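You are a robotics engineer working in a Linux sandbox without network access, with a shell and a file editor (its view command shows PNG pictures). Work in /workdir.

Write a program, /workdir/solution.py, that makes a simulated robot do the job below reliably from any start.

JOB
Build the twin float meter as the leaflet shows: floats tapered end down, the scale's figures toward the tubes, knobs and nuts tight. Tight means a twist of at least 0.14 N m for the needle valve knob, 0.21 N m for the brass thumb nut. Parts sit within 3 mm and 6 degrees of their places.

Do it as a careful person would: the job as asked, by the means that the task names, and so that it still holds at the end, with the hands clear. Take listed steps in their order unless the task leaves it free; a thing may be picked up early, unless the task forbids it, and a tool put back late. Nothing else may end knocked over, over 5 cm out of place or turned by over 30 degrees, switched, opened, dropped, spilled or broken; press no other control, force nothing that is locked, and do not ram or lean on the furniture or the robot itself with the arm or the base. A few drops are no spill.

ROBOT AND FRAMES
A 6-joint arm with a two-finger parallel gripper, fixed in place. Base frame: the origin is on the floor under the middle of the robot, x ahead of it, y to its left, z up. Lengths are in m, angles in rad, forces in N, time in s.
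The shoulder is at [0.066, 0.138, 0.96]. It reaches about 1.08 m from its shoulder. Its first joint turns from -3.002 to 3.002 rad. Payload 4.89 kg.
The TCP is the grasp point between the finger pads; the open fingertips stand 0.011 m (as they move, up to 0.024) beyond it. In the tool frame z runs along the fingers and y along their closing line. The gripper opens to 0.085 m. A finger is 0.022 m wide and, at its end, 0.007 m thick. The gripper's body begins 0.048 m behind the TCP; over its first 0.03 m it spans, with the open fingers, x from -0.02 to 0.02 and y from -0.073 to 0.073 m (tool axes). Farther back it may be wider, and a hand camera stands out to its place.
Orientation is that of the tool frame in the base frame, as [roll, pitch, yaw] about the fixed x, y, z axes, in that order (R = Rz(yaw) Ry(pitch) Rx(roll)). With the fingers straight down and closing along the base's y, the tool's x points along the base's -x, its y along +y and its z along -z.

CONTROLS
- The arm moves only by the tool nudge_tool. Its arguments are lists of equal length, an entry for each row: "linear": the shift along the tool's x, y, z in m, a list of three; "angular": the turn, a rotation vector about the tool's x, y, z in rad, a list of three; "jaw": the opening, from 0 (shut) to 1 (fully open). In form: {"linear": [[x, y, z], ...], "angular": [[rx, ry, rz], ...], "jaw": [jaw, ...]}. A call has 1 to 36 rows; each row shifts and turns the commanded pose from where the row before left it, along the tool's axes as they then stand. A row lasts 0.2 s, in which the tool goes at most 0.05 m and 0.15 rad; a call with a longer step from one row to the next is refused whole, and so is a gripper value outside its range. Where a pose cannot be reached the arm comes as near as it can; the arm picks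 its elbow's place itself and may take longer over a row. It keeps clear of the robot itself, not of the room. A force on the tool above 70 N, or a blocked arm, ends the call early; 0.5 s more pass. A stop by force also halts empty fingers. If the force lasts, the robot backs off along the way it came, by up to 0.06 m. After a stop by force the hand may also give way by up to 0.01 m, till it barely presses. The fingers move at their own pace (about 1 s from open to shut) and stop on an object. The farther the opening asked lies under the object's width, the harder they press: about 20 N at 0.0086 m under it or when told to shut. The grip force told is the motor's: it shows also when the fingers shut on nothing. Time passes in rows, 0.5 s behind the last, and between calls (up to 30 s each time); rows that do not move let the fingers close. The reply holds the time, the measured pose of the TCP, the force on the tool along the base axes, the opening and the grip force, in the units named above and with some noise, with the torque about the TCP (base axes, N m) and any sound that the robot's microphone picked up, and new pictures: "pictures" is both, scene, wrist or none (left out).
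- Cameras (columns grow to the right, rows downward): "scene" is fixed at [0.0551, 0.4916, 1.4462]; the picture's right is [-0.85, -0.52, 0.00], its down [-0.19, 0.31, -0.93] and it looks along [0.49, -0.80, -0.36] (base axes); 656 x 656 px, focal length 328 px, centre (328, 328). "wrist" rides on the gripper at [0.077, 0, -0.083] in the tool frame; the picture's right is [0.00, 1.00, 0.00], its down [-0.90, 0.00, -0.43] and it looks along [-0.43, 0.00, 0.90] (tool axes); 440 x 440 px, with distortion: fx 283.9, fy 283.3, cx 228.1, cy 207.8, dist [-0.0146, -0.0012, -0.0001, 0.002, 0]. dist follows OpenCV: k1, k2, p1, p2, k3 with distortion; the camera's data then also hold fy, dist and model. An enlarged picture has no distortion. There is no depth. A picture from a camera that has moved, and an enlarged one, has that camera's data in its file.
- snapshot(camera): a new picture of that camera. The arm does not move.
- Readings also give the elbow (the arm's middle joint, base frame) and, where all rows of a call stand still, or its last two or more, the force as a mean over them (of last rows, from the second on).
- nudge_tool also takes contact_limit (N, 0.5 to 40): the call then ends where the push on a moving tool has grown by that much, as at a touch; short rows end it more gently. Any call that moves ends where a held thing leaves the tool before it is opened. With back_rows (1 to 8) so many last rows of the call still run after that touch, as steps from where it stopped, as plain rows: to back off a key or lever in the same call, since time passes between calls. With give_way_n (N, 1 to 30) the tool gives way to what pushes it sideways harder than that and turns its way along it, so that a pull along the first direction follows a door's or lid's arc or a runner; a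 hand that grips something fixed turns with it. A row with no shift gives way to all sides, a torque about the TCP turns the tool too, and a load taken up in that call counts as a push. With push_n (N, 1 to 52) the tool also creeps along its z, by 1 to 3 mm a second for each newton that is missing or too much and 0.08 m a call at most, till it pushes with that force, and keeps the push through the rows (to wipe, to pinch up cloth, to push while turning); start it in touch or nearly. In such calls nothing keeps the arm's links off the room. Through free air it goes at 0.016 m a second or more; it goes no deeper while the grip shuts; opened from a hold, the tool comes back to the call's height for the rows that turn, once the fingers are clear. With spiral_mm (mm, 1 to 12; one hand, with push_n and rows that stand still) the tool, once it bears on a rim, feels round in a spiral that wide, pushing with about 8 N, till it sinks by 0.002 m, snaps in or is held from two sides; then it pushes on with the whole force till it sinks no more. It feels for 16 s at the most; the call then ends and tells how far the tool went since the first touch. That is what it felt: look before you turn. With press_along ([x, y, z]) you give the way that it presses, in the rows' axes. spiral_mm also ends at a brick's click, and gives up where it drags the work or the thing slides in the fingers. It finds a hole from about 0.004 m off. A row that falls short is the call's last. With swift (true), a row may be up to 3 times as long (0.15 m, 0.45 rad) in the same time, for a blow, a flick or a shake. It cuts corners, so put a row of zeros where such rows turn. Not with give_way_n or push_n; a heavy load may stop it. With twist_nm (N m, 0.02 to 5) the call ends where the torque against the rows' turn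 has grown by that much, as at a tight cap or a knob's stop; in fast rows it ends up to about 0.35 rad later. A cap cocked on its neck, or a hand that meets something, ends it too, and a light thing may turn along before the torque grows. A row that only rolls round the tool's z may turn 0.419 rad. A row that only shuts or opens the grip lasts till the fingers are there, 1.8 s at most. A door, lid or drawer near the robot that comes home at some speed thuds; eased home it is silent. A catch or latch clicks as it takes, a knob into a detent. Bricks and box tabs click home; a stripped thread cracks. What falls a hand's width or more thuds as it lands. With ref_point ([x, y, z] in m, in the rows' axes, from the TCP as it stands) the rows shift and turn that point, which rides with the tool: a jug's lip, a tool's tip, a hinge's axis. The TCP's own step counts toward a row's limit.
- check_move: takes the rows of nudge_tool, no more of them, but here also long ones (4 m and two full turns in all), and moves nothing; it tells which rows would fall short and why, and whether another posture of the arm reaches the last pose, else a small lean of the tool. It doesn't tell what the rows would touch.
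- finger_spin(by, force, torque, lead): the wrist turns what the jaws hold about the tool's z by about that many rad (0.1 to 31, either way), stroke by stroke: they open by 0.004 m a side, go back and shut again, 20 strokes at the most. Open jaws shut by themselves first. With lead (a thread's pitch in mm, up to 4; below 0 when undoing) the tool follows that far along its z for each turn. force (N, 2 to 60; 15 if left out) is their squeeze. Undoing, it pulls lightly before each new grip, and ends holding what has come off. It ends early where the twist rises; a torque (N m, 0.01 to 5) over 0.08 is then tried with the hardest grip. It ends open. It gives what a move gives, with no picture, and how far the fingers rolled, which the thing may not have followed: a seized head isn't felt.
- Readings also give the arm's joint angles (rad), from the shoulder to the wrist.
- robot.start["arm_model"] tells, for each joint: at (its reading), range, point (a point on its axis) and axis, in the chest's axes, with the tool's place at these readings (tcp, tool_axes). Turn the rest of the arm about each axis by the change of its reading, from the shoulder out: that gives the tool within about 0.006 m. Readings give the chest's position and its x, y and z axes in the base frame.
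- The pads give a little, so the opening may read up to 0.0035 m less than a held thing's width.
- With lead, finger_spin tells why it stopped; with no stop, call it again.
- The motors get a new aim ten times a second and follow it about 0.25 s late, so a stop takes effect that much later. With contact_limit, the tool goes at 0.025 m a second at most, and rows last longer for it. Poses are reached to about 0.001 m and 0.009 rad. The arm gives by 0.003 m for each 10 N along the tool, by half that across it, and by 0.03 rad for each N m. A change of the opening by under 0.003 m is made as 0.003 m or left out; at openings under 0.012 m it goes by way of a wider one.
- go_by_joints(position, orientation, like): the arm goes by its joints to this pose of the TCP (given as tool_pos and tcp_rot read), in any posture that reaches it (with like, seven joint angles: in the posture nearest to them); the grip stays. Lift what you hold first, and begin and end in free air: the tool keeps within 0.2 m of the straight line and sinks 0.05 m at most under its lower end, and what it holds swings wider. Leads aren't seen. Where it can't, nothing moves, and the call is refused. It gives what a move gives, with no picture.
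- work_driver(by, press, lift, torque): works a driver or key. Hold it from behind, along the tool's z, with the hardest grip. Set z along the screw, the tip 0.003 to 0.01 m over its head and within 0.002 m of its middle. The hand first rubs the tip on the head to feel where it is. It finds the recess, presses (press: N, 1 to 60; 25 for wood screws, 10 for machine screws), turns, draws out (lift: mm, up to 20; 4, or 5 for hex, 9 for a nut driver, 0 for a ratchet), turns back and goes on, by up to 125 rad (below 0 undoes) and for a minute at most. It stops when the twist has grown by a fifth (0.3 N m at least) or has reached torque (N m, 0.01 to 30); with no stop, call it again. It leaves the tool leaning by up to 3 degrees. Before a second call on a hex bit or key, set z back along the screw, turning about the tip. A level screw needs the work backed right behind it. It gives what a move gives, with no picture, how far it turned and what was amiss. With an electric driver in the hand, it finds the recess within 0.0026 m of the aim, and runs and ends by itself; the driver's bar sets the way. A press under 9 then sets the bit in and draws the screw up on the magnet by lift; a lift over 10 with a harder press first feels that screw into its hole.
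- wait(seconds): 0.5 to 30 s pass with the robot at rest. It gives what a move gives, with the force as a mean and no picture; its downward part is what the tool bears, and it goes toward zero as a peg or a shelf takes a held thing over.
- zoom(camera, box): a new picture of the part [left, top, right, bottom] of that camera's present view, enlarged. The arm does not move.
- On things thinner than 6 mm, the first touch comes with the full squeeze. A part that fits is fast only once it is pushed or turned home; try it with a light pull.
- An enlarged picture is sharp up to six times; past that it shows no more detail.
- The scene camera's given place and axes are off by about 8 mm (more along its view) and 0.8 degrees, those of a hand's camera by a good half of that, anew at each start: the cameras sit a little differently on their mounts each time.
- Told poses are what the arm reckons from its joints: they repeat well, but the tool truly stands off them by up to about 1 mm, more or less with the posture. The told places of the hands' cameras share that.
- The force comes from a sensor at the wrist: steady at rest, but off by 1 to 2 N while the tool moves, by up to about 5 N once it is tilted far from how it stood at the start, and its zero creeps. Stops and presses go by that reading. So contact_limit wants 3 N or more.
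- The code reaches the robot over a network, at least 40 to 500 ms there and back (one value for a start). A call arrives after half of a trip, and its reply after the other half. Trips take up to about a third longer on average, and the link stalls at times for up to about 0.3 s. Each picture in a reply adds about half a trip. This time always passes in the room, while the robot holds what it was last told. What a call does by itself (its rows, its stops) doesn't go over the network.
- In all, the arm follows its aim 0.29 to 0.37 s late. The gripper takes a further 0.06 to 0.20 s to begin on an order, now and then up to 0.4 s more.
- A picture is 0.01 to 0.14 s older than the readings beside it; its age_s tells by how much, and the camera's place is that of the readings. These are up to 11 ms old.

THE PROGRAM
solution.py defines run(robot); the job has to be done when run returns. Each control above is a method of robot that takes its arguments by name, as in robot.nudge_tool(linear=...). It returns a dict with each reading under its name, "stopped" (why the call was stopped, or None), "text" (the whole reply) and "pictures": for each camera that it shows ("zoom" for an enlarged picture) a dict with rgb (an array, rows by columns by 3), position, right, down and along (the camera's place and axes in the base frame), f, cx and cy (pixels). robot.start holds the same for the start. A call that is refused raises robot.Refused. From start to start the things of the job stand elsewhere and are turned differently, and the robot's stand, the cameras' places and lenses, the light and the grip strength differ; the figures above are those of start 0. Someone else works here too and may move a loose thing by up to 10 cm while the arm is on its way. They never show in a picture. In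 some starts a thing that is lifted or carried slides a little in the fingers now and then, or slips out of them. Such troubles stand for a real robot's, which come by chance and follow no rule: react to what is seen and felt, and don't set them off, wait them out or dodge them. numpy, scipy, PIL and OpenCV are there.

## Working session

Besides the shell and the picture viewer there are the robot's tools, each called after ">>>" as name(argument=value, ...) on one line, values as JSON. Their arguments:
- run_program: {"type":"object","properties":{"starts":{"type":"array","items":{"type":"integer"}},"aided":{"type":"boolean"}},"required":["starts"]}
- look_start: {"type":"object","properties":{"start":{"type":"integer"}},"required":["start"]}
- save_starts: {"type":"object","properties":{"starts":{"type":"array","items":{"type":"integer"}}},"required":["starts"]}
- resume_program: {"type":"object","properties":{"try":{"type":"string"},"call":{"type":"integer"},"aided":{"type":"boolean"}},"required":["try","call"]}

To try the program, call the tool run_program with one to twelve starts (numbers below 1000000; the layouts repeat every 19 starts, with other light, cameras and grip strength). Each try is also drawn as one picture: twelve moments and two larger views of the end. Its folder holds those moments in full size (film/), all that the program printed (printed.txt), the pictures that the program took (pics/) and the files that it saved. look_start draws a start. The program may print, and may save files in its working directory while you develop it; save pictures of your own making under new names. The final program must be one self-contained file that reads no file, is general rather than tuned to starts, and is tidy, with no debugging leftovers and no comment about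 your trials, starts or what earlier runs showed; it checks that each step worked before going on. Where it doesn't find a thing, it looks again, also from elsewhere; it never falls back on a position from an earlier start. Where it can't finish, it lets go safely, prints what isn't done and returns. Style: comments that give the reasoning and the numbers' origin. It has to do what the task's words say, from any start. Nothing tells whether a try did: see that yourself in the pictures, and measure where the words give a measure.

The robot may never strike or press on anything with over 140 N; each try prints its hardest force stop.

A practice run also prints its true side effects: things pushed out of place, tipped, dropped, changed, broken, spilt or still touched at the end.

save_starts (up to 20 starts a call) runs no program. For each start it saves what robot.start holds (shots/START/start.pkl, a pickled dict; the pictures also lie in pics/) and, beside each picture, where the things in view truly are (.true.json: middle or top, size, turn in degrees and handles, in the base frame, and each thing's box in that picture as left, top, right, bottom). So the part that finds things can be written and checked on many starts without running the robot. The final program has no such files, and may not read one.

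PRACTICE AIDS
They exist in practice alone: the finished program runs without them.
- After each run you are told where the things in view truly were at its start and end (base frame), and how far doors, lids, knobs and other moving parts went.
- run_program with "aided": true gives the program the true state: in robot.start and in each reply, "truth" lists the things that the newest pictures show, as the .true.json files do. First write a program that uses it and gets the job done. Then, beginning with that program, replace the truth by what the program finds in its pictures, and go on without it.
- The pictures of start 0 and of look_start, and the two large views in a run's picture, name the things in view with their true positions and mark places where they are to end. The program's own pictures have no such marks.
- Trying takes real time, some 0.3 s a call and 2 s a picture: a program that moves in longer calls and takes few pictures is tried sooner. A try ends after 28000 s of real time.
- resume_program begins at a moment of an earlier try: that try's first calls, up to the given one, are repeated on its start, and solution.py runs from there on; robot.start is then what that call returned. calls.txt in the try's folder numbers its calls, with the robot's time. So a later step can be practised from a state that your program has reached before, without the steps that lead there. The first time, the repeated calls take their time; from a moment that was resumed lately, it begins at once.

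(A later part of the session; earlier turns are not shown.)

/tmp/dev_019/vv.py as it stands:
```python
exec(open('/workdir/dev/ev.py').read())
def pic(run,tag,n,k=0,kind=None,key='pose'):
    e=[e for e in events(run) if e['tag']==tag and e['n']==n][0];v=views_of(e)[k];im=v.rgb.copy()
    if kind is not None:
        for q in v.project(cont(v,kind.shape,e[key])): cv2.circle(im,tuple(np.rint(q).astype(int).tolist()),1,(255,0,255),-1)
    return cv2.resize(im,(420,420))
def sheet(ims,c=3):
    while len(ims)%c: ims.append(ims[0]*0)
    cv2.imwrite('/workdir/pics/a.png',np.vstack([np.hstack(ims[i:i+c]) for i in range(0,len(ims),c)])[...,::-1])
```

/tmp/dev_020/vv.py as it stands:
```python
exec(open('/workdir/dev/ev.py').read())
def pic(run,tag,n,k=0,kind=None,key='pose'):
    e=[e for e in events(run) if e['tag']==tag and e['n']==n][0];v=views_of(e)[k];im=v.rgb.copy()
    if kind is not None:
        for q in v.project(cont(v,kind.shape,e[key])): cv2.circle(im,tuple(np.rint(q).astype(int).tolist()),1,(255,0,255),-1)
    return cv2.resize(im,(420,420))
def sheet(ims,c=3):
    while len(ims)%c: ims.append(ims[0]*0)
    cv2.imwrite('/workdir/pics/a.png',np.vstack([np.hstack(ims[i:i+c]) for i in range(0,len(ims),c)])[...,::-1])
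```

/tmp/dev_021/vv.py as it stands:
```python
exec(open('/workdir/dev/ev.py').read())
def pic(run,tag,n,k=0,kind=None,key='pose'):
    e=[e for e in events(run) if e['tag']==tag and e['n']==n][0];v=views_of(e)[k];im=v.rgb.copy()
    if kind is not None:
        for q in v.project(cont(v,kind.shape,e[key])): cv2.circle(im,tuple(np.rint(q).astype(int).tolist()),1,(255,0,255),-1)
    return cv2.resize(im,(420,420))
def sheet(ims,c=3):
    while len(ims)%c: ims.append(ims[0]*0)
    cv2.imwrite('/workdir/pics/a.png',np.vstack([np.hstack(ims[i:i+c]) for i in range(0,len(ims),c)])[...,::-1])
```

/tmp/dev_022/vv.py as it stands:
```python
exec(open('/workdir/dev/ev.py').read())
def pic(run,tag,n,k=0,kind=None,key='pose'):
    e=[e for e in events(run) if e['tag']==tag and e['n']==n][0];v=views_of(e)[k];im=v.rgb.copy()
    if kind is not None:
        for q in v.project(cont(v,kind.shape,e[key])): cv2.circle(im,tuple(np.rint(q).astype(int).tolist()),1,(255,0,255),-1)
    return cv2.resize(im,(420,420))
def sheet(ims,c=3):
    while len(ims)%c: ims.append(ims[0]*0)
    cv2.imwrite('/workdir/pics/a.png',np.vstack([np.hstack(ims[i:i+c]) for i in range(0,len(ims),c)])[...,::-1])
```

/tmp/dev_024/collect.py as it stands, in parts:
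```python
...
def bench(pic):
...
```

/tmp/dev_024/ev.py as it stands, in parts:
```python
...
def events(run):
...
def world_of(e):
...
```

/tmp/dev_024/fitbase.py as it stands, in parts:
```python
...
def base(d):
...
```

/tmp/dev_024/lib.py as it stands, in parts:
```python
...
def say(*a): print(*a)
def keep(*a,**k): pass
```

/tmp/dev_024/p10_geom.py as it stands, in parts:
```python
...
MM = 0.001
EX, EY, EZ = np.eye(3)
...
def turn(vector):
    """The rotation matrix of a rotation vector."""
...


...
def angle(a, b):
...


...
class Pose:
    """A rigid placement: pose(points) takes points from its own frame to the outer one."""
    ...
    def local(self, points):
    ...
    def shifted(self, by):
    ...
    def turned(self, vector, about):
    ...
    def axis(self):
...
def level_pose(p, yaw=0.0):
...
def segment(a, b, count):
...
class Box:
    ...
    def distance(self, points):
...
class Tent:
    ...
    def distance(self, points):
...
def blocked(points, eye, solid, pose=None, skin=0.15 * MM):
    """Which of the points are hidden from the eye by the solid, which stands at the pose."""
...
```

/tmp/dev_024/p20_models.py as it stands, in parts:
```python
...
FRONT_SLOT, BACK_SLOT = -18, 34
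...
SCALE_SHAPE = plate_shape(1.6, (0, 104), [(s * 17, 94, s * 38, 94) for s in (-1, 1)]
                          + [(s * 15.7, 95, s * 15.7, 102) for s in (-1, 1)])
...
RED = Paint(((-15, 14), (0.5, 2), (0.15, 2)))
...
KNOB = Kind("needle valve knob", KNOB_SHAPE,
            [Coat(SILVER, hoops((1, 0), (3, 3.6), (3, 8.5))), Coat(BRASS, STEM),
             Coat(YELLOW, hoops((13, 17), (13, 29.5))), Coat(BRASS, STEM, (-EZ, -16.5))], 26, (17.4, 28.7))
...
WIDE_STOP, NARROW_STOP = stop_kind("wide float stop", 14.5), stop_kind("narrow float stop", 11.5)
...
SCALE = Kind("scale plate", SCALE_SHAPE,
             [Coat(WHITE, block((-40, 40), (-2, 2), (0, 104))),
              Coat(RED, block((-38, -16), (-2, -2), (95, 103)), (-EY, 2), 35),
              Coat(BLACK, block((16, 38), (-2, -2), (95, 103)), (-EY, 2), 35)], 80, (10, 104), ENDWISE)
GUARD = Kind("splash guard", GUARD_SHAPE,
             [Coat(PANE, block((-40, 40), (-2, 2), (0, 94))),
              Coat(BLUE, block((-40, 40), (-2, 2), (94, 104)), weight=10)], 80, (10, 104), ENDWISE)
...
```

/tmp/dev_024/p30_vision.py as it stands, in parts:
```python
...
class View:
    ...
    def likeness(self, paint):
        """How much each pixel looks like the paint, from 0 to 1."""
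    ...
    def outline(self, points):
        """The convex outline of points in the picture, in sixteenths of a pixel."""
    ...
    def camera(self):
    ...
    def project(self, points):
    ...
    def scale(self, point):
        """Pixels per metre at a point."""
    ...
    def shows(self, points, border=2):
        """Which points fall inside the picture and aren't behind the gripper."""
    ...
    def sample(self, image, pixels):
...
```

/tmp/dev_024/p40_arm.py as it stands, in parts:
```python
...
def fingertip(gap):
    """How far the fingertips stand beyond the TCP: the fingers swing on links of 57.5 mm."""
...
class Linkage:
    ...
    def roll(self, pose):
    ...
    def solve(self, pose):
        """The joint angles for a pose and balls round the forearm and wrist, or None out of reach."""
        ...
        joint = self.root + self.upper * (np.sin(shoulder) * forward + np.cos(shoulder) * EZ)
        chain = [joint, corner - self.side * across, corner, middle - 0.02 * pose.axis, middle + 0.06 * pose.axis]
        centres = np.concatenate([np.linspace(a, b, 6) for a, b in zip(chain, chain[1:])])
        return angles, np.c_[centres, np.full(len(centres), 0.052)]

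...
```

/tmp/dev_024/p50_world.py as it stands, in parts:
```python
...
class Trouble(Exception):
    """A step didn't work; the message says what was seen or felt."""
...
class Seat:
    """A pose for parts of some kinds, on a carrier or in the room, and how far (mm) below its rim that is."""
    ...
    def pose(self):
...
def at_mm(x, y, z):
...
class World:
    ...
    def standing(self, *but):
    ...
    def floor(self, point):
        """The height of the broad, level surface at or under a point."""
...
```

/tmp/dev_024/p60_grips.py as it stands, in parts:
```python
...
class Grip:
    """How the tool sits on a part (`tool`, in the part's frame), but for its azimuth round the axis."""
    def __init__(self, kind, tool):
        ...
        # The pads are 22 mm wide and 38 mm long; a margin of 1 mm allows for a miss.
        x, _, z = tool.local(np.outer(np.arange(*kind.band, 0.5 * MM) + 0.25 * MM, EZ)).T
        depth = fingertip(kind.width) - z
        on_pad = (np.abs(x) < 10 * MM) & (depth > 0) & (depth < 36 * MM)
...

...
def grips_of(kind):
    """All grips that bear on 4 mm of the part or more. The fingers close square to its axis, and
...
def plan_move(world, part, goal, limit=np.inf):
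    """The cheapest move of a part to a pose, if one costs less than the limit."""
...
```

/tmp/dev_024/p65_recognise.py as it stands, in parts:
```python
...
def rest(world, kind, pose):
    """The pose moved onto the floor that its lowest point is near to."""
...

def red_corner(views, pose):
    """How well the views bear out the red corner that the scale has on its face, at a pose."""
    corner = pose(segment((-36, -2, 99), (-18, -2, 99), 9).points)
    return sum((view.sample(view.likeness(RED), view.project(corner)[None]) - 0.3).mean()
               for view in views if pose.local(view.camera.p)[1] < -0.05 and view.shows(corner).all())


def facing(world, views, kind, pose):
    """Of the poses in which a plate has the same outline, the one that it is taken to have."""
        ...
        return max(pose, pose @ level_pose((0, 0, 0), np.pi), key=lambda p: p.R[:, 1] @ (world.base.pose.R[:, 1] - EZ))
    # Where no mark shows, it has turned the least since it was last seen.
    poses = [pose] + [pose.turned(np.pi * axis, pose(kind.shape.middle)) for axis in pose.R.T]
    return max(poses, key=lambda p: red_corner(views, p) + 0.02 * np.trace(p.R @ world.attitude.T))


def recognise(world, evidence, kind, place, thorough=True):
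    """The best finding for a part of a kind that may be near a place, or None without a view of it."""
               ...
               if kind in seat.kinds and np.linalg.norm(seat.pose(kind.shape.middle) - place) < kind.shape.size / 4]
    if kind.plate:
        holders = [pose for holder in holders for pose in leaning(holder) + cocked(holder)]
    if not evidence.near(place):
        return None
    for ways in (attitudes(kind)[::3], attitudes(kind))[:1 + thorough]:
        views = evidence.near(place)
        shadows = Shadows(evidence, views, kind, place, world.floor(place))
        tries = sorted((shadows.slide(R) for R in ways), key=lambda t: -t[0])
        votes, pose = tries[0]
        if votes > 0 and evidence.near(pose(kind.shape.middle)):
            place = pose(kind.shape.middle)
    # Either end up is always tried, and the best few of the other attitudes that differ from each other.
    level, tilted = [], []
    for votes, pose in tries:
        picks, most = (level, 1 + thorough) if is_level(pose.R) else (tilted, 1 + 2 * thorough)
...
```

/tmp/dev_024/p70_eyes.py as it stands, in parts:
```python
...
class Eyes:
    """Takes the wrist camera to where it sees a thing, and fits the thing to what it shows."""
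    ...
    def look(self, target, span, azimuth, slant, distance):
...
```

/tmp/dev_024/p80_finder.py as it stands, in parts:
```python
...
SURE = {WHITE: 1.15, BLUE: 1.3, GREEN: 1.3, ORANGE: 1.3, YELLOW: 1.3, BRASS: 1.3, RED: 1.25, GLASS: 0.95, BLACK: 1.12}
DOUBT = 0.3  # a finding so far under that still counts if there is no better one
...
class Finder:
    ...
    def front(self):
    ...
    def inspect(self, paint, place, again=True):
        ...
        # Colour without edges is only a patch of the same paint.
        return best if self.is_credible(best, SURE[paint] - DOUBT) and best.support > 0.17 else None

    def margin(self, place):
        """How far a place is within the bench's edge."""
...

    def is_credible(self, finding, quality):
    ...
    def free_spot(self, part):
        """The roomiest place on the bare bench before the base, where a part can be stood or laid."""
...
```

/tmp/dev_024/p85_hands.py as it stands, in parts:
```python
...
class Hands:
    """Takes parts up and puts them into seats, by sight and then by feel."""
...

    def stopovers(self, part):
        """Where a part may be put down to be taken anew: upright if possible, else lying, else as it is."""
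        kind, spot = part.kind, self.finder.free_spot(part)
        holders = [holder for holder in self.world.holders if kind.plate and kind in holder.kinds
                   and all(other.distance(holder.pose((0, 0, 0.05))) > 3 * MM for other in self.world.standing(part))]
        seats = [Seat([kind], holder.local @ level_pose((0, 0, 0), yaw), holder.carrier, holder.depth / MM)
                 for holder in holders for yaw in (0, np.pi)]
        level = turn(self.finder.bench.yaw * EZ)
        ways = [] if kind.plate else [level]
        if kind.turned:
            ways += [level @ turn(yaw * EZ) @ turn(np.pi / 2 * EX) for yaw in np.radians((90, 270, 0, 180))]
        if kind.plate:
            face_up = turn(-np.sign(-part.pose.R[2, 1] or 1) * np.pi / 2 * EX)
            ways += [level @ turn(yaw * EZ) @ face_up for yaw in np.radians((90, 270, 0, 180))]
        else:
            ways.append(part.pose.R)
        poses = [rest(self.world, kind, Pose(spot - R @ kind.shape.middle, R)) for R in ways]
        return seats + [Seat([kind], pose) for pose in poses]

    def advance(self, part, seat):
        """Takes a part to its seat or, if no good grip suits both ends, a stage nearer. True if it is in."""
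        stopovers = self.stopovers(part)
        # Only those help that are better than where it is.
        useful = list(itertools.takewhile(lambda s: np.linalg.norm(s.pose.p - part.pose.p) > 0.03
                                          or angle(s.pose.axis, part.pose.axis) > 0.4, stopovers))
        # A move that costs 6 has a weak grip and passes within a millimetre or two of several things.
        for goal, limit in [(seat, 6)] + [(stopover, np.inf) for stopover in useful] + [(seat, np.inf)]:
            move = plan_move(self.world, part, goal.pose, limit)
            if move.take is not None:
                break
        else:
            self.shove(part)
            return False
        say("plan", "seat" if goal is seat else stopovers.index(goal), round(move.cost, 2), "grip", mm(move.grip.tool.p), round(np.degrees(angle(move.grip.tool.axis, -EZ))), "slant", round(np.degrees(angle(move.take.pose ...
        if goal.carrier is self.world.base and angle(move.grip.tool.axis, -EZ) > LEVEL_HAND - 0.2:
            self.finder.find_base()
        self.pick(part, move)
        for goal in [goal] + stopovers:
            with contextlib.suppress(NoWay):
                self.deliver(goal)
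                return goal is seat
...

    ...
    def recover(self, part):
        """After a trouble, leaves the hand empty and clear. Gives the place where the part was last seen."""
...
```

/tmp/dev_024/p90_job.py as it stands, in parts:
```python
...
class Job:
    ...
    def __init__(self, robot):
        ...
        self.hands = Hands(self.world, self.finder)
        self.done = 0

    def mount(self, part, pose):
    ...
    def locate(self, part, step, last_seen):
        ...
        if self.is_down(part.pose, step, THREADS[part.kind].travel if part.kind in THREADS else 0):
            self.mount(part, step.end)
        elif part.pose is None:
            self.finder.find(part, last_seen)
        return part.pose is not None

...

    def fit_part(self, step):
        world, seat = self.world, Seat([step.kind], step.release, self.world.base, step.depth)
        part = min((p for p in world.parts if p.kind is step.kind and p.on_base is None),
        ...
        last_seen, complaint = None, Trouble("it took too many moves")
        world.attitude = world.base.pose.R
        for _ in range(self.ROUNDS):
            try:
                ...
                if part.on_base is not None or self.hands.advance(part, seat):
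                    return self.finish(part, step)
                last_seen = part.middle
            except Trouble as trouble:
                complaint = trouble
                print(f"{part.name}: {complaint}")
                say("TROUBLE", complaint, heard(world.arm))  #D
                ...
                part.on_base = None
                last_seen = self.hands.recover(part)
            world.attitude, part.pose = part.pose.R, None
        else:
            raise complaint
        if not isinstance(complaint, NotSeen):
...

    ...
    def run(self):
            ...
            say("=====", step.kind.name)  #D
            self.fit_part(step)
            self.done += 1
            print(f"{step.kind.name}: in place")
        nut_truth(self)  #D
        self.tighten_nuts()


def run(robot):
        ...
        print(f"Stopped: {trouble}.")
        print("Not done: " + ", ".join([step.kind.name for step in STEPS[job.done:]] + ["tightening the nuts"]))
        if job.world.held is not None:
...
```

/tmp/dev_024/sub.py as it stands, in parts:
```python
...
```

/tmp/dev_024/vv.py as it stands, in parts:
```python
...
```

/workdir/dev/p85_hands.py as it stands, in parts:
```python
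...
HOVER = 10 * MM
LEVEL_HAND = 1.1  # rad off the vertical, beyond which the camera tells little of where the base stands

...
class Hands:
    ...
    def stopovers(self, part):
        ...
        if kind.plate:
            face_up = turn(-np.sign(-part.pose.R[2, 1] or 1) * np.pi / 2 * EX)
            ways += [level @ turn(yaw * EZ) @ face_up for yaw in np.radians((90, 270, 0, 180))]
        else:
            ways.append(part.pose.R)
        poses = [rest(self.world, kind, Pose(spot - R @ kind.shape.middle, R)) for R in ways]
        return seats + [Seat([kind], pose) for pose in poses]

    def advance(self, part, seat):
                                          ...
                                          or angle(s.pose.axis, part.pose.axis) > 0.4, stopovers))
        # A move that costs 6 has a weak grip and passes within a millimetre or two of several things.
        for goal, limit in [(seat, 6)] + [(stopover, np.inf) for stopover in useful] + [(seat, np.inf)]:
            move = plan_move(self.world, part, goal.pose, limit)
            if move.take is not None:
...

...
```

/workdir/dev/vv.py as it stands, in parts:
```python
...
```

```bash
cd /workdir; cat > /tmp/e.py <<'E'
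exec(open('/workdir/dev/sub.py').read())
sub('p40_arm.py',
("""        chain = [joint, corner - self.side * across, corner, middle - 0.02 * pose.axis, middle + 0.06 * pose.axis]
""","""        # The wrist's housings are about 0.1 m thick, and end some 0.07 m beyond where their axes cross.
        chain = [joint, corner - self.side * across, corner, corner - 0.024 * ahead, middle,
                 middle - 0.02 * pose.axis, middle + 0.06 * pose.axis]
"""))
sub('p60_grips.py',
("""        x, _, z = tool.local(np.outer(np.arange(*kind.band, 0.5 * MM) + 0.25 * MM, EZ)).T
""","""        # They bear on a line along the part's axis; on a plate, that runs just under the face that is nearer the hand.
        line = np.outer(np.arange(*kind.band, 0.5 * MM) + 0.25 * MM, EZ)
        x, _, z = tool.local(line - kind.plate * 1.5 * MM * np.sign(tool.axis[1].round(2)) * EY).T
"""),
("""    if kind.plate:
        # A plate that lies may have its top in a corner.
        spots += [(height * MM, s * lean) for height in (70, 50, 25) for lean in range(60, 121, 10) for s in (-1, 1)]
    grips = []
    for height, lean in spots:
        R = turn(kind.azimuths[0] * EZ) @ np.diag([1, -1, -1]) @ turn(np.radians(lean) * EY)
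        for depth, aside in itertools.product((-2, -0.5, 0.4, 1, 2.5, 4, 5.5, 7, 9, 13), (0, -4, 4, -7, 7)):
            grips.append(Grip(kind, Pose(height * EZ - R @ [aside * MM, 0, fingertip(kind.width) - depth * MM], R)))
""","""    if kind.plate:
        # A plate that has fallen may have its top in a corner, or stand on it.
        spots += [(height * MM, s * lean) for height in (70, 50, 25) for lean in range(60, 141, 10) for s in (-1, 1)]
    grips, reach = [], fingertip(kind.width)
    for height, lean in spots:
        R = turn(kind.azimuths[0] * EZ) @ np.diag([1, -1, -1]) @ turn(np.radians(lean) * EY)
        for depth, aside in itertools.product((-2, -0.5, 0.4, 1, 2.5, 4, 5.5, 7, 9, 13), (0, -4, 4, -7, 7)):
            grips.append(Grip(kind, Pose(height * EZ - R @ [aside * MM, 0, reach - depth * MM], R)))
        if kind.plate and 60 <= abs(lean) <= 120:
            # A plate that lies flat is caught by the pads' lower corners, which then are 0.9 mm off the floor.
            down = np.sign(R[1, 2]) * EY
            corner = max((R @ [x * MM, 0, reach] for x in (-11, 11)), key=down.dot)
            grips.append(Grip(kind, Pose(height * EZ + 1.1 * MM * down - corner, R)))
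"""))
sub('p85_hands.py',
("LEVEL_HAND = 1.1 ","LEVEL_HAND = 1.0 "),
("""            face_up = turn(-np.sign(-part.pose.R[2, 1] or 1) * np.pi / 2 * EX)
            ways += [level @ turn(yaw * EZ) @ face_up for yaw in np.radians((90, 270, 0, 180))]
        else:
            ways.append(part.pose.R)
        poses = [rest(self.world, kind, Pose(spot - R @ kind.shape.middle, R)) for R in ways]
        return seats + [Seat([kind], pose) for pose in poses]
""","""            # Face up if possible, but it can't be turned over in one move.
            sides = (1, -1) if part.pose.R[2, 1] > 0.5 else (-1, 1)
            ways += [level @ turn(yaw * EZ) @ turn(side * np.pi / 2 * EX)
                     for side in sides for yaw in np.radians((90, 270, 0, 180))]
        else:
            ways.append(part.pose.R)
        poses = [rest(self.world, kind, Pose(spot - R @ kind.shape.middle, R)) for R in ways]
        # A plate is let go a little above the bench, so that the pads may reach round its edges.
        return seats + [Seat([kind], pose.shifted(kind.plate * 6 * MM * EZ)) for pose in poses]
"""),
("""        # A move that costs 6 has a weak grip and passes within a millimetre or two of several things.
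        for goal, limit in [(seat, 6)] + [(stopover, np.inf) for stopover in useful] + [(seat, np.inf)]:
""","""        slots, places = [s for s in useful if s.depth], [s for s in useful if not s.depth]
        # A move that costs 6 has a weak grip and passes within a millimetre or two of several things.
        # To stand up a plate that lies in the open costs about 10.
        for goal, limit in [(seat, 6)] + [(s, 11.5) for s in slots] + [(s, np.inf) for s in places + slots + [seat]]:
"""))
sub('p65_recognise.py',
('''def red_corner(views, pose):
    """How well the views bear out the red corner that the scale has on its face, at a pose."""
    corner = pose(segment((-36, -2, 99), (-18, -2, 99), 9).points)
    return sum((view.sample(view.likeness(RED), view.project(corner)[None]) - 0.3).mean()
               for view in views if pose.local(view.camera.p)[1] < -0.05 and view.shows(corner).all())
''','''def red_corner(world, views, pose):
    """How well the views bear out the red corner that the scale has on its face, at a pose; 0 if it is hidden."""
    corner = pose(segment((-36, -2, 99), (-18, -2, 99), 9).points)
    solids = [(solid, thing.pose) for thing in world.standing() for solid in thing.shape.opaque]
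    return sum((view.sample(view.likeness(RED), view.project(corner)[None]) - 0.3).mean()
               for view in views if pose.local(view.camera.p)[1] < -0.05 and view.shows(corner).all()
               and not any(blocked(corner, view.camera.p, *solid).all() for solid in solids))
'''),
("""    # Where no mark shows, it has turned the least since it was last seen.
""","""    # Where no mark shows, it has turned the least since it was last seen; which side is its face was surest then.
"""),
("""red_corner(views, p) + 0.02 * np.trace(p.R @ world.attitude.T))""","""red_corner(world, views, p) + 0.015 * (p.R * world.attitude).sum(0) @ (1, 2, 1))"""))
sub('p80_finder.py',
("""        return best if self.is_credible(best, SURE[paint] - DOUBT) and best.support > 0.17 else None
""","""        if not self.is_credible(best, SURE[paint] - DOUBT) or best.support < 0.17:
            return None
        if best.kind is SCALE:
            self.look_round(best, views)
        return best

    def look_round(self, scale, views):
        \"\"\"Looks at both sides of a standing scale till its red corner shows, which tells its face and its top.\"\"\"
        for x, y, z in (scale.pose.R[:, 1], -scale.pose.R[:, 1]):
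            if abs(z) < 0.85 and red_corner(self.world, views, scale.pose) < 0.15:
                with contextlib.suppress(NoWay):
                    views.append(self.eyes.look(scale.middle, 0.17, np.arctan2(y, x), 0.65, 0.28))
                scale.pose = facing(self.world, views, SCALE, scale.pose)
                say("look round", show(scale, self.bench), round(red_corner(self.world, views, scale.pose), 2), (self.bench.R.T @ scale.pose.R[:, 1]).round(1))  #D
                keep("round", self.world, views=views, pose=scale.pose)  #D
"""))
sub('p90_job.py',
("""                last_seen = self.hands.recover(part)
            world.attitude""","""                last_seen = self.hands.recover(part)
                if part.kind.plate:
                    self.review()
            world.attitude"""),
("""    def fit_part(self, step):
""","""    def review(self):
        \"\"\"A plate that falls may knock the tubes over, and the stops would go with them.\"\"\"
        for step, part in self.fitted:
            if part.kind in (WIDE_STOP, NARROW_STOP) and self.examine(part, step) is None:
                self.fitted = [pair for pair in self.fitted if pair[1].kind is KNOB]
                raise Trouble(f"the {part.name} is no longer on its tube")

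    def fit_part(self, step):
        \"\"\"Puts a part in its place, and gives that part.\"\"\"
"""),
("""                    return self.finish(part, step)
""","""                    self.finish(part, step)
                    return part
"""),
("""        self.mount(part, step.end)

    def work_on""","""        self.mount(part, step.end)
        return part

    def work_on"""),
("        self.done = 0\n","        self.fitted = []  # the steps that are done, each with its part\n"),
("""            self.fit_part(step)
            self.done += 1
""","""            self.fitted.append((step, self.fit_part(step)))
"""),
("STEPS[job.done:]","STEPS[len(job.fitted):]"))
E
python3 /tmp/e.py; grep -n "\.done" dev/*.py | grep -v "^dev/[t-z][0-9]" | cut -c1-160; cat dev/lib.py | head -20
```

```text
dev/mkresume.py:34:            if mounted: p.on_base=w.base.pose.inverse()@pose;job.done+=1
dev/x_dbg.py:55:    w=job.world;say('DONE',job.done,'cpu',round(time.process_time()))
dev/x_drop.py:31:        try: self.fit_part(step);self.done+=1
dev/x_plates.py:25:                self.fit_part(step);self.done+=1
dev/x_state.py:20:            if mounted: p.on_base=w.base.pose.inverse()@pose;job.done+=1
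dev/x_undo.py:4:    if job.done==len(STEPS):
import glob,pickle,sys,time
for _p in sorted(glob.glob('/workdir/dev/p[0-9][0-9]_*.py')): exec(compile(open(_p).read(),_p,'exec'))
exec(open('/workdir/dev/x_dbg.py').read())
exec(open('/workdir/dev/data.py').read())
KINDS={s.kind.name:s.kind for s in STEPS}
def say(*a): print(*a)
def keep(*a,**k): pass
```

```bash
cd /workdir; cat > /tmp/e.py <<'E'
exec(open('/workdir/dev/sub.py').read())
sub('p90_job.py',
("""                if part.kind.plate:
                    self.review()
""",""),
("""                complaint = trouble
""","""                complaint, self.troubled = trouble, True
"""),
("""        world.attitude = world.base.pose.R
        for""","""        world.attitude, self.troubled = world.base.pose.R, False
        for"""),
("""        self.fitted = []  # the steps that are done, each with its part
""","""        self.fitted = []  # the steps that are done, each with its part
        self.troubled = False  # whether anything went wrong with the latest part
"""),
("""            print(f"{step.kind.name}: in place")
""","""            print(f"{step.kind.name}: in place")
            if step.kind.plate and self.troubled:
                self.review()
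"""))
sub('x_dbg.py',("job.done","len(job.fitted)"))
sub('x_drop.py',("self.fit_part(step);self.done+=1","self.fit_part(step)"))
E
python3 /tmp/e.py
cat > dev/z4.py <<'E'
# plans for plates that lie flat / stand upside down, in the worlds of past runs
exec(open('/workdir/dev/vv.py').read())
import os
def setup(run,kind):
    ev=events(run);e=[e for e in ev if e['tag']=='hover' and e.get('part')==kind.name][0];w=world_of(e)
    w.holders.append(Seat([SCALE], at_mm(0, FRONT_SLOT, 24), w.base, 16))
    f=Finder.__new__(Finder);f.world=w;f.bench=w.base.pose;f.eyes=Eyes(w)
    f.outline=np.float32(w.base.pose([(-0.55,-0.27,0),(0.55,-0.27,0),(0.55,0.4,0),(-0.55,0.4,0)])[:,:2])
    h=Hands(w,f);p=[p for p in w.parts if p.kind is kind][0]
    return w,f,h,p
class Done(Exception): pass
def chain(w,f,h,p,kind):
    step=[s for s in STEPS if s.kind is kind][0];seat=Seat([kind],step.release,w.base,step.depth)
    f.find_base=lambda:None;h.pick=lambda part,move:None
    def deliver(goal): p.pose=rest(w,kind,goal.pose) if goal.depth==0 else goal.pose
    h.deliver=deliver
    def shove(part): raise Done
    h.shove=shove
    for k in range(6):
        t=time.time()
        try:
            r=h.advance(p,seat)
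        except Done: print('   SHOVE');break
        print('      %.1fs'%(time.time()-t))
        if r: break
if __name__=='__main__':
  rng=np.random.default_rng(1)
  for run in sys.argv[1:]:
    for kind in (SCALE,GUARD):
        for case in ('up','down','head')[:3 if kind is SCALE else 1]:
            w,f,h,p=setup(run,kind)
            if case=='head':
                p.pose=p.pose.turned(np.pi*p.pose.R[:,0],p.middle)
            else:
                R=turn(rng.uniform(0,6.3)*EZ)@turn((-1 if case=='up' else 1)*np.pi/2*EX)
                p.pose=rest(w,kind,Pose(f.free_spot(p)+[0.01,0.01,0]-R@kind.shape.middle,R))
            print(run,kind.name,case);chain(w,f,h,p,kind)
E
(OMP_NUM_THREADS=1 python3 dev/z4.py 024_start1021 024_start1020 > /tmp/o1 2>&1 & OMP_NUM_THREADS=1 python3 dev/z4.py 024_start1018 023_start1011 > /tmp/o2 2>&1; wait); cat /tmp/o1 /tmp/o2
```

```text
024_start1021 scale plate up
plan 2 8.12 grip [0.0, 15.7, 87.0] 60 slant 30
      2.9s
plan seat 4.46 grip [0.0, 0.0, 102.0] 0 slant 0
      1.7s
024_start1021 scale plate down
plan 3 8.04 grip [0.0, 15.7, 87.0] 60 slant 30
      3.6s
plan 0 1.16 grip [0.0, 3.9, 89.3] 10 slant 10
      3.2s
plan seat 0.52 grip [-0.0, -4.6, 93.2] 10 slant 10
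      0.2s
024_start1021 scale plate head
plan 8 7.11 grip [-0.0, -9.8, 19.5] 140 slant 40
      23.5s
plan 3 8.08 grip [0.0, 15.7, 87.0] 60 slant 30
      3.5s
plan 0 1.16 grip [0.0, 3.9, 89.3] 10 slant 10
      3.3s
plan seat 0.52 grip [-0.0, -4.6, 93.2] 10 slant 10
      0.2s
024_start1021 splash guard up
plan 2 8.92 grip [-0.0, -15.7, 67.0] 60 slant 30
      2.2s
plan seat 0.52 grip [0.0, 4.6, 93.2] 10 slant 10
      0.2s
024_start1020 scale plate up
plan 0 8.83 grip [0.0, 15.7, 67.0] 60 slant 30
      0.5s
plan seat 0.53 grip [-0.0, -4.6, 93.2] 10 slant 10
      0.2s
024_start1020 scale plate down
plan 1 8.38 grip [0.0, 15.7, 87.0] 60 slant 30
      1.3s
plan seat 1.06 grip [-0.0, -3.9, 89.3] 10 slant 10
      0.4s
024_start1020 scale plate head
plan 10 6.97 grip [-0.0, -9.8, 19.5] 140 slant 40
      30.6s
plan 1 8.06 grip [0.0, 15.7, 87.0] 60 slant 30
      1.4s
plan seat 1.06 grip [-0.0, -3.9, 89.3] 10 slant 10
      0.4s
024_start1020 splash guard up
plan 0 8.01 grip [0.0, 15.7, 87.0] 60 slant 30
      0.5s
plan seat 0.53 grip [0.0, 4.6, 93.2] 10 slant 10
      0.2s
024_start1018 scale plate up
plan 2 8.03 grip [0.0, 15.7, 87.0] 60 slant 30
      3.1s
plan seat 4.46 grip [0.0, 0.0, 102.0] 0 slant 0
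      1.7s
024_start1018 scale plate down
plan 3 8.03 grip [0.0, 15.7, 87.0] 60 slant 30
      3.6s
plan 0 1.1 grip [0.0, 3.9, 89.3] 10 slant 10
      3.1s
plan seat 0.52 grip [-0.0, -4.6, 93.2] 10 slant 10
      0.2s
024_start1018 scale plate head
plan 8 7.08 grip [-0.0, -9.8, 19.5] 140 slant 40
      23.5s
plan 3 8.02 grip [0.0, 15.7, 87.0] 60 slant 30
      3.7s
plan 0 1.1 grip [0.0, 3.9, 89.3] 10 slant 10
      3.2s
plan seat 0.52 grip [-0.0, -4.6, 93.2] 10 slant 10
      0.2s
024_start1018 splash guard up
plan 0 8.97 grip [0.0, 14.9, 84.1] 70 slant 20
      0.9s
plan seat 0.53 grip [0.0, 4.6, 93.2] 10 slant 10
      0.2s
023_start1011 scale plate up
plan 2 8.14 grip [0.0, 15.7, 87.0] 60 slant 30
      2.4s
plan seat 4.46 grip [0.0, 0.0, 102.0] 0 slant 0
      1.7s
023_start1011 scale plate down
plan 3 7.99 grip [0.0, 15.7, 87.0] 60 slant 30
      3.6s
plan 1 0.52 grip [0.0, 4.6, 93.2] 10 slant 10
      9.4s
   SHOVE
023_start1011 scale plate head
plan 8 7.1 grip [-0.0, -9.8, 19.5] 140 slant 40
      23.2s
plan 3 8.08 grip [0.0, 15.7, 87.0] 60 slant 30
      3.5s
plan 1 0.52 grip [0.0, 4.6, 93.2] 10 slant 10
      9.1s
   SHOVE
023_start1011 splash guard up
plan 0 8.03 grip [0.0, 15.7, 87.0] 60 slant 30
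      0.6s
plan seat 0.52 grip [0.0, 4.6, 93.2] 10 slant 10
      0.2s
```

```bash
cd /workdir; cat > /tmp/a.py <<'E'
exec(open('/workdir/dev/vv.py').read())
import os
seen=set()
for run in sorted(os.listdir('runs'),reverse=True):
    n=int(run.split('start')[1])%19
    if n in seen or not os.path.exists(f'runs/{run}/events.pkl'): continue
    try: ev=events(run);e=[e for e in ev if e['tag']=='survey'][0];w=world_of(e)
    except Exception as x: continue
    seen.add(n);L=w.arm.linkage
    g=[g for g in grips_of(SCALE) if angle(g.tool.axis,-EZ)<0.01][20]
    out=[]
    for P in (w.base.pose@at_mm(0,FRONT_SLOT,24),w.base.pose@at_mm(0,BACK_SLOT,24),w.holders[2].pose):
        out.append([ (round(L.roll(P@Pose(R=t)@g.tool),2), L.solve(P@Pose(R=t)@g.tool) is not None) for t in g.turns])
    print(n,run,out)
print(L.low,L.high)
E
python3 /tmp/a.py
```

```text
15 024_start1022 [[(3.08, False), (-0.06, True)], [(3.08, False), (-0.06, True)], [(2.68, True), (-0.46, True)]]
14 024_start1021 [[(-3.05, False), (0.09, True)], [(-3.05, False), (0.09, True)], [(2.94, True), (-0.21, True)]]
13 024_start1020 [[(3.08, False), (-0.06, True)], [(3.09, False), (-0.05, True)], [(-2.69, True), (0.46, True)]]
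11 024_start1018 [[(3.01, False), (-0.13, True)], [(3.02, False), (-0.12, True)], [(2.76, True), (-0.38, True)]]
10 024_start1017 [[(3.08, False), (-0.07, True)], [(3.08, False), (-0.06, True)], [(2.79, True), (-0.35, True)]]
9 024_start1016 [[(-3.13, False), (0.01, True)], [(-3.13, False), (0.01, True)], [(2.82, True), (-0.32, True)]]
8 023_start1015 [[(-3.0, False), (0.14, True)], [(-3.01, False), (0.13, True)], [(2.61, True), (-0.54, True)]]
6 023_start1013 [[(3.09, False), (-0.06, True)], [(3.09, False), (-0.05, True)], [(2.71, True), (-0.43, True)]]
5 023_start1012 [[(-3.04, False), (0.1, True)], [(-3.05, False), (0.1, True)], [(2.75, True), (-0.39, True)]]
4 023_start1011 [[(-3.06, False), (0.08, True)], [(-3.07, False), (0.07, True)], [(3.0, False), (-0.14, True)]]
3 023_start1010 [[(3.06, False), (-0.08, True)], [(3.07, False), (-0.07, True)], [(2.67, True), (-0.47, True)]]
0 023_start1007 [[(3.01, False), (-0.13, True)], [(3.02, False), (-0.12, True)], [(2.72, True), (-0.42, True)]]
12 022_start126 [[(-3.06, False), (0.08, True)], [(-3.07, False), (0.07, True)], [(2.8, True), (-0.34, True)]]
2 021_start97 [[(3.07, False), (-0.07, True)], [(3.07, False), (-0.07, True)], [(2.7, True), (-0.44, True)]]
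1 021_start96 [[(-3.13, False), (0.01, True)], [(-3.13, False), (0.01, True)], [(2.8, True), (-0.34, True)]]
7 021_start102 [[(3.0, False), (-0.14, True)], [(3.01, False), (-0.13, True)], [(2.7, True), (-0.44, True)]]
[-2.88706 -1.57806  0.25    -1.07192 -2.88706 -2.97433] [2.88706 1.87477 2.78234 4.68475 2.5     2.97433]
```

```bash
cd /workdir; cat > /tmp/e.py <<'E'
exec(open('/workdir/dev/sub.py').read())
s=open('/workdir/dev/p65_recognise.py').read()
a=s.index('def red_corner');b=s.index('def recognise')
s=s[:a]+'''RED_CORNER = segment((-36, -2, 99), (-18, -2, 99), 9).points


def red_corner(world, views, pose):
    """How well the views bear out the red corner that the scale has on its face, at a pose; 0 if it is hidden."""
    corner, total = pose(RED_CORNER), 0
    for view in views:
        hidden = [blocked(corner, view.camera.p, solid, thing.pose)
                  for thing in world.standing() for solid in thing.shape.opaque]
        shown = corner[view.shows(corner) & ~np.any(hidden, 0)]
        if pose.local(view.camera.p)[1] < -0.05 and len(shown) > 3:
            total += view.sample(view.likeness(RED), view.project(shown)[None]).mean() - 0.3
    return total


def look_alikes(pose):
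    """The poses in which the scale has the same outline."""
    return [pose] + [pose.turned(np.pi * axis, pose(SCALE_SHAPE.middle)) for axis in pose.R.T]


def facing(world, views, kind, pose):
    """Of the poses in which a plate has the same outline, the one that it is taken to have."""
    if kind is GUARD:
        # Its faces are alike: the one that is to the front, or else on top, counts as its front.
        return max(pose, pose @ level_pose((0, 0, 0), np.pi), key=lambda p: p.R[:, 1] @ (world.base.pose.R[:, 1] - EZ))
    # Where no mark shows, it has turned the least since it was last seen; which side is its face was surest then.
    return max(look_alikes(pose),
               key=lambda p: red_corner(world, views, p) + 0.015 * (p.R * world.attitude).sum(0) @ (1, 2, 1))


'''+s[b:]
open('/workdir/dev/p65_recognise.py','w').write(s)
s=open('/workdir/dev/p80_finder.py').read()
a=s.index('    def look_round');b=s.index('    def margin')
s=s[:a]+'''    def look_round(self, scale, views):
        """Looks at both sides of a standing scale till its red corner shows. If not, it stands on its head."""
        world = self.world
        for pose in sorted(look_alikes(scale.pose), key=lambda pose: -pose.axis[2])[:2]:
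            x, y, z = -pose.R[:, 1]
            if abs(z) < 0.85 and red_corner(world, views, pose) == 0 and red_corner(world, views, scale.pose) < 0.15:
                # In the guard's slot, only a steep view passes the stops.
                with contextlib.suppress(NoWay):
                    views.append(self.eyes.look(pose(RED_CORNER).mean(0), 0.22, np.arctan2(y, x), 0.42, 0.28))
                scale.pose = facing(world, views, SCALE, scale.pose)
                say("look round", show(scale, self.bench), [round(red_corner(world, views, p), 2) for p in look_alikes(scale.pose)], (self.bench.R.T @ scale.pose.R[:, 1]).round(1))  #D
                keep("round", self.world, views=views, pose=scale.pose)  #D

'''+s[b:]
open('/workdir/dev/p80_finder.py','w').write(s)
s=open('/workdir/dev/p85_hands.py').read()
a=s.index('    def stopovers');b=s.index('        say("plan"')
s=s[:a]+'''    def stopovers(self, part):
        """Where a part may be put down to be taken anew: upright if possible, else lying, else as it is."""
        kind, spot = part.kind, self.finder.free_spot(part)

        def on_bench(R, lift=0.0):
            R = turn(self.finder.bench.yaw * EZ) @ R
            return Seat([kind], rest(self.world, kind, Pose(spot - R @ kind.shape.middle, R)).shifted(lift * EZ))

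        def lying(side):
            return [turn(yaw * EZ) @ turn(side * np.pi / 2 * EX) for yaw in np.radians((90, 270, 0, 180))]

        if not kind.plate:
            as_it_is = turn(-self.finder.bench.yaw * EZ) @ part.pose.R
            return [on_bench(R) for R in [np.eye(3)] + lying(1) * kind.turned + [as_it_is]]
        holders = [holder for holder in self.world.holders if kind in holder.kinds
                   and all(other.distance(holder.pose((0, 0, 0.05))) > 3 * MM for other in self.world.standing(part))]
        slots = [Seat([kind], holder.local @ level_pose((0, 0, 0), yaw), holder.carrier, holder.depth / MM)
                 for holder in holders for yaw in (0, np.pi)]
        # The wrist can't always give it half a turn in one move, so it may be stood on its edge halfway.
        halfway = [on_bench(turn(s * np.pi / 2 * EZ)) for s in (-1, 1) if part.pose.R[1::-1, 1] @ [0, 0] == 0 and part.pose.axis[2] > 0.95]
        # It is laid face up if possible, and let go a little above the bench, so that the pads may reach round it.
        ways = lying(1) + lying(-1) if part.pose.R[2, 1] > 0.5 else lying(-1) + lying(1)
        return slots[:1] + halfway + slots[1:] + [on_bench(R, 6 * MM) for R in ways]

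    def advance(self, part, seat):
        """Takes a part to its seat or, if no good grip suits both ends, a stage nearer. True if it is in."""
        def is_at(pose):
            return (np.linalg.norm(pose.p - part.pose.p) < 0.03 and angle(pose.axis, part.pose.axis) < 0.4
                    and (part.kind is not SCALE or angle(pose.R[:, 1], part.pose.R[:, 1]) < 0.8))

        stopovers = self.stopovers(part)
        # Only those help that are better than where it is.
        useful = list(itertools.takewhile(lambda stopover: not is_at(stopover.pose), stopovers))
        slots, places = [s for s in useful if s.depth], [s for s in useful if not s.depth]
        # A move that costs 6 has a weak grip and passes within a millimetre or two of several things.
        # To stand up a plate that lies in the open costs 8 or 9.
        goals = [(seat, 3)] * bool(slots) + [(slot, 11.5) for slot in slots] + [(seat, 6)]
        for goal, limit in goals + [(goal, np.inf) for goal in places + slots + [seat]]:
            move = plan_move(self.world, part, goal.pose, limit)
            if move.take is not None:
                break
        else:
            self.shove(part)
            return False
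'''.replace("part.pose.R[1::-1, 1] @ [0, 0] == 0 and ","")+s[b:]
open('/workdir/dev/p85_hands.py','w').write(s)
E
python3 /tmp/e.py; sed -n 28,85p dev/p85_hands.py
(OMP_NUM_THREADS=1 python3 dev/z4.py 024_start1021 > /tmp/o1 2>&1 & OMP_NUM_THREADS=1 python3 dev/z4.py 023_start1011 > /tmp/o2 2>&1; wait); cat /tmp/o1 /tmp/o2
```

```text
        if not self.holds(self.world.held):
            raise Trouble("it slipped out of the fingers")

    def stopovers(self, part):
        """Where a part may be put down to be taken anew: upright if possible, else lying, else as it is."""
        kind, spot = part.kind, self.finder.free_spot(part)

        def on_bench(R, lift=0.0):
            R = turn(self.finder.bench.yaw * EZ) @ R
            return Seat([kind], rest(self.world, kind, Pose(spot - R @ kind.shape.middle, R)).shifted(lift * EZ))

        def lying(side):
            return [turn(yaw * EZ) @ turn(side * np.pi / 2 * EX) for yaw in np.radians((90, 270, 0, 180))]

        if not kind.plate:
            as_it_is = turn(-self.finder.bench.yaw * EZ) @ part.pose.R
            return [on_bench(R) for R in [np.eye(3)] + lying(1) * kind.turned + [as_it_is]]
        holders = [holder for holder in self.world.holders if kind in holder.kinds
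                   and all(other.distance(holder.pose((0, 0, 0.05))) > 3 * MM for other in self.world.standing(part))]
        slots = [Seat([kind], holder.local @ level_pose((0, 0, 0), yaw), holder.carrier, holder.depth / MM)
                 for holder in holders for yaw in (0, np.pi)]
        # The wrist can't always give it half a turn in one move, so it may be stood on its edge halfway.
        halfway = [on_bench(turn(s * np.pi / 2 * EZ)) for s in (-1, 1) if part.pose.axis[2] > 0.95]
        # It is laid face up if possible, and let go a little above the bench, so that the pads may reach round it.
        ways = lying(1) + lying(-1) if part.pose.R[2, 1] > 0.5 else lying(-1) + lying(1)
        return slots[:1] + halfway + slots[1:] + [on_bench(R, 6 * MM) for R in ways]

    def advance(self, part, seat):
        """Takes a part to its seat or, if no good grip suits both ends, a stage nearer. True if it is in."""
        def is_at(pose):
            return (np.linalg.norm(pose.p - part.pose.p) < 0.03 and angle(pose.axis, part.pose.axis) < 0.4
                    and (part.kind is not SCALE or angle(pose.R[:, 1], part.pose.R[:, 1]) < 0.8))

        stopovers = self.stopovers(part)
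        # Only those help that are better than where it is.
        useful = list(itertools.takewhile(lambda stopover: not is_at(stopover.pose), stopovers))
        slots, places = [s for s in useful if s.depth], [s for s in useful if not s.depth]
        # A move that costs 6 has a weak grip and passes within a millimetre or two of several things.
        # To stand up a plate that lies in the open costs 8 or 9.
        goals = [(seat, 3)] * bool(slots) + [(slot, 11.5) for slot in slots] + [(seat, 6)]
        for goal, limit in goals + [(goal, np.inf) for goal in places + slots + [seat]]:
            move = plan_move(self.world, part, goal.pose, limit)
            if move.take is not None:
                break
        else:
            self.shove(part)
            return False
        say("plan", "seat" if goal is seat else stopovers.index(goal), round(move.cost, 2), "grip", mm(move.grip.tool.p), round(np.degrees(angle(move.grip.tool.axis, -EZ))), "slant", round(np.degrees(angle(move.take.pose.axis, -EZ))))  #D
        if goal.carrier is self.world.base and angle(move.grip.tool.axis, -EZ) > LEVEL_HAND - 0.2:
            self.finder.find_base()
        self.pick(part, move)
        for goal in [goal] + stopovers:
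            with contextlib.suppress(NoWay):
                self.deliver(goal)
                return goal is seat
        raise Trouble("there is no room to put it down")

    def shove(self, part):
024_start1021 scale plate up
plan 2 8.12 grip [0.0, 15.7, 87.0] 60 slant 30
      3.2s
plan 0 0.52 grip [0.0, 4.6, 93.2] 10 slant 10
      1.9s
plan seat 0.52 grip [-0.0, -4.6, 93.2] 10 slant 10
      0.2s
024_start1021 scale plate down
plan 3 8.04 grip [0.0, 15.7, 87.0] 60 slant 30
      3.6s
plan 0 1.16 grip [0.0, 3.9, 89.3] 10 slant 10
      1.8s
plan seat 0.52 grip [-0.0, -4.6, 93.2] 10 slant 10
      0.2s
024_start1021 scale plate head
plan 8 7.11 grip [-0.0, -9.8, 19.5] 140 slant 40
      23.2s
plan 3 8.08 grip [0.0, 15.7, 87.0] 60 slant 30
      3.5s
plan 0 1.16 grip [0.0, 3.9, 89.3] 10 slant 10
      2.3s
plan seat 0.52 grip [-0.0, -4.6, 93.2] 10 slant 10
      0.3s
024_start1021 splash guard up
plan 2 8.92 grip [-0.0, -15.7, 67.0] 60 slant 30
      2.7s
plan seat 0.52 grip [0.0, 4.6, 93.2] 10 slant 10
      0.2s
023_start1011 scale plate up
plan 2 8.13 grip [0.0, 15.7, 87.0] 60 slant 30
      3.3s
plan 0 0.52 grip [0.0, 4.6, 93.2] 10 slant 10
      1.7s
plan seat 0.52 grip [-0.0, -4.6, 93.2] 10 slant 10
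      0.2s
023_start1011 scale plate down
plan 3 8.05 grip [0.0, 15.7, 87.0] 60 slant 30
      3.7s
plan 3 0.52 grip [0.0, 4.6, 93.2] 10 slant 10
      8.8s
plan 1 0.13 grip [0.0, 0.0, 90.0] 0 slant 0
      6.9s
plan seat 0.8 grip [-0.0, -3.9, 89.3] 10 slant 10
      0.3s
023_start1011 scale plate head
plan 8 7.1 grip [-0.0, -9.8, 19.5] 140 slant 40
      26.3s
plan 3 8.08 grip [0.0, 15.7, 87.0] 60 slant 30
      3.9s
plan 3 0.52 grip [0.0, 4.6, 93.2] 10 slant 10
      7.9s
plan 1 0.13 grip [0.0, 0.0, 90.0] 0 slant 0
      6.5s
plan seat 0.8 grip [-0.0, -3.9, 89.3] 10 slant 10
      0.2s
023_start1011 splash guard up
plan 4 3.01 grip [-0.0, -12.0, 86.0] 90 slant 0
      3.6s
plan 0 8.02 grip [0.0, 15.7, 87.0] 60 slant 30
      0.4s
plan seat 0.52 grip [0.0, 4.6, 93.2] 10 slant 10
      0.2s
```

```bash
cd /workdir; grep -h -A1 -E "===== (scale|splash)" runs/02[234]*/log.txt | grep plan | awk '{print $4,$5}' | sort | uniq -c | sort -k3 -n | tail -4
cat > dev/z5.py <<'E'
exec(open('/workdir/dev/z4.py').read().split("if __name__")[0])
import io
for run in sys.argv[1:]:
    ev=events(run);log=open(f'runs/{run}/log.txt').read().split('\n');res=[]
    for e in ev:
        if e['tag']!='hover' or KINDS[e['part']].plate: continue
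        old=[l for l in log if ' plan ' in l and int(l.split()[1])<e['n']][-1].split(None,2)[2]
        if float(old.split()[2])<2.0: continue
        w=world_of(e);f=Finder.__new__(Finder);f.world=w;f.bench=w.base.pose;f.eyes=Eyes(w)
        f.outline=np.float32(w.base.pose([(-0.55,-0.27,0),(0.55,-0.27,0),(0.55,0.4,0),(-0.55,0.4,0)])[:,:2])
        h=Hands(w,f);kind=KINDS[e['part']]
        p=min((p for p in w.parts if p.kind is kind and p.on_base is None),key=lambda p:np.linalg.norm(p.pose.p-e['pose'].p))
        done=sum(q.on_base is not None for q in w.parts);step=STEPS[done] if STEPS[done].kind is kind else [s for s in STEPS if s.kind is kind][0]
        f.find_base=lambda:None;h.pick=lambda *a:None;h.deliver=lambda g:None;h.shove=lambda p:print('SHOVE')
        print(run[-4:],kind.name,'| OLD',old,'| NEW',end=' ');h.advance(p,Seat([kind],step.release,w.base,step.depth))
E
(OMP_NUM_THREADS=1 python3 dev/z5.py $(ls runs | grep ^023) > /tmp/o1 2>&1 & OMP_NUM_THREADS=1 python3 dev/z5.py $(ls runs | grep ^024) > /tmp/o2 2>&1; wait); cat /tmp/o1 /tmp/o2 | sed -E 's/grip \[[^]]*\]//g' | awk -F'|' '{split($2,a," ");split($3,b," "); if (a[3]!=b[3] || (b[4]-a[4])>0.25) print; else n++} END{print n" same"}'
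```

```text
      9 seat 0.71
      9 seat 0.72
      2 seat 0.73
      1 seat 1.36
37 same
```

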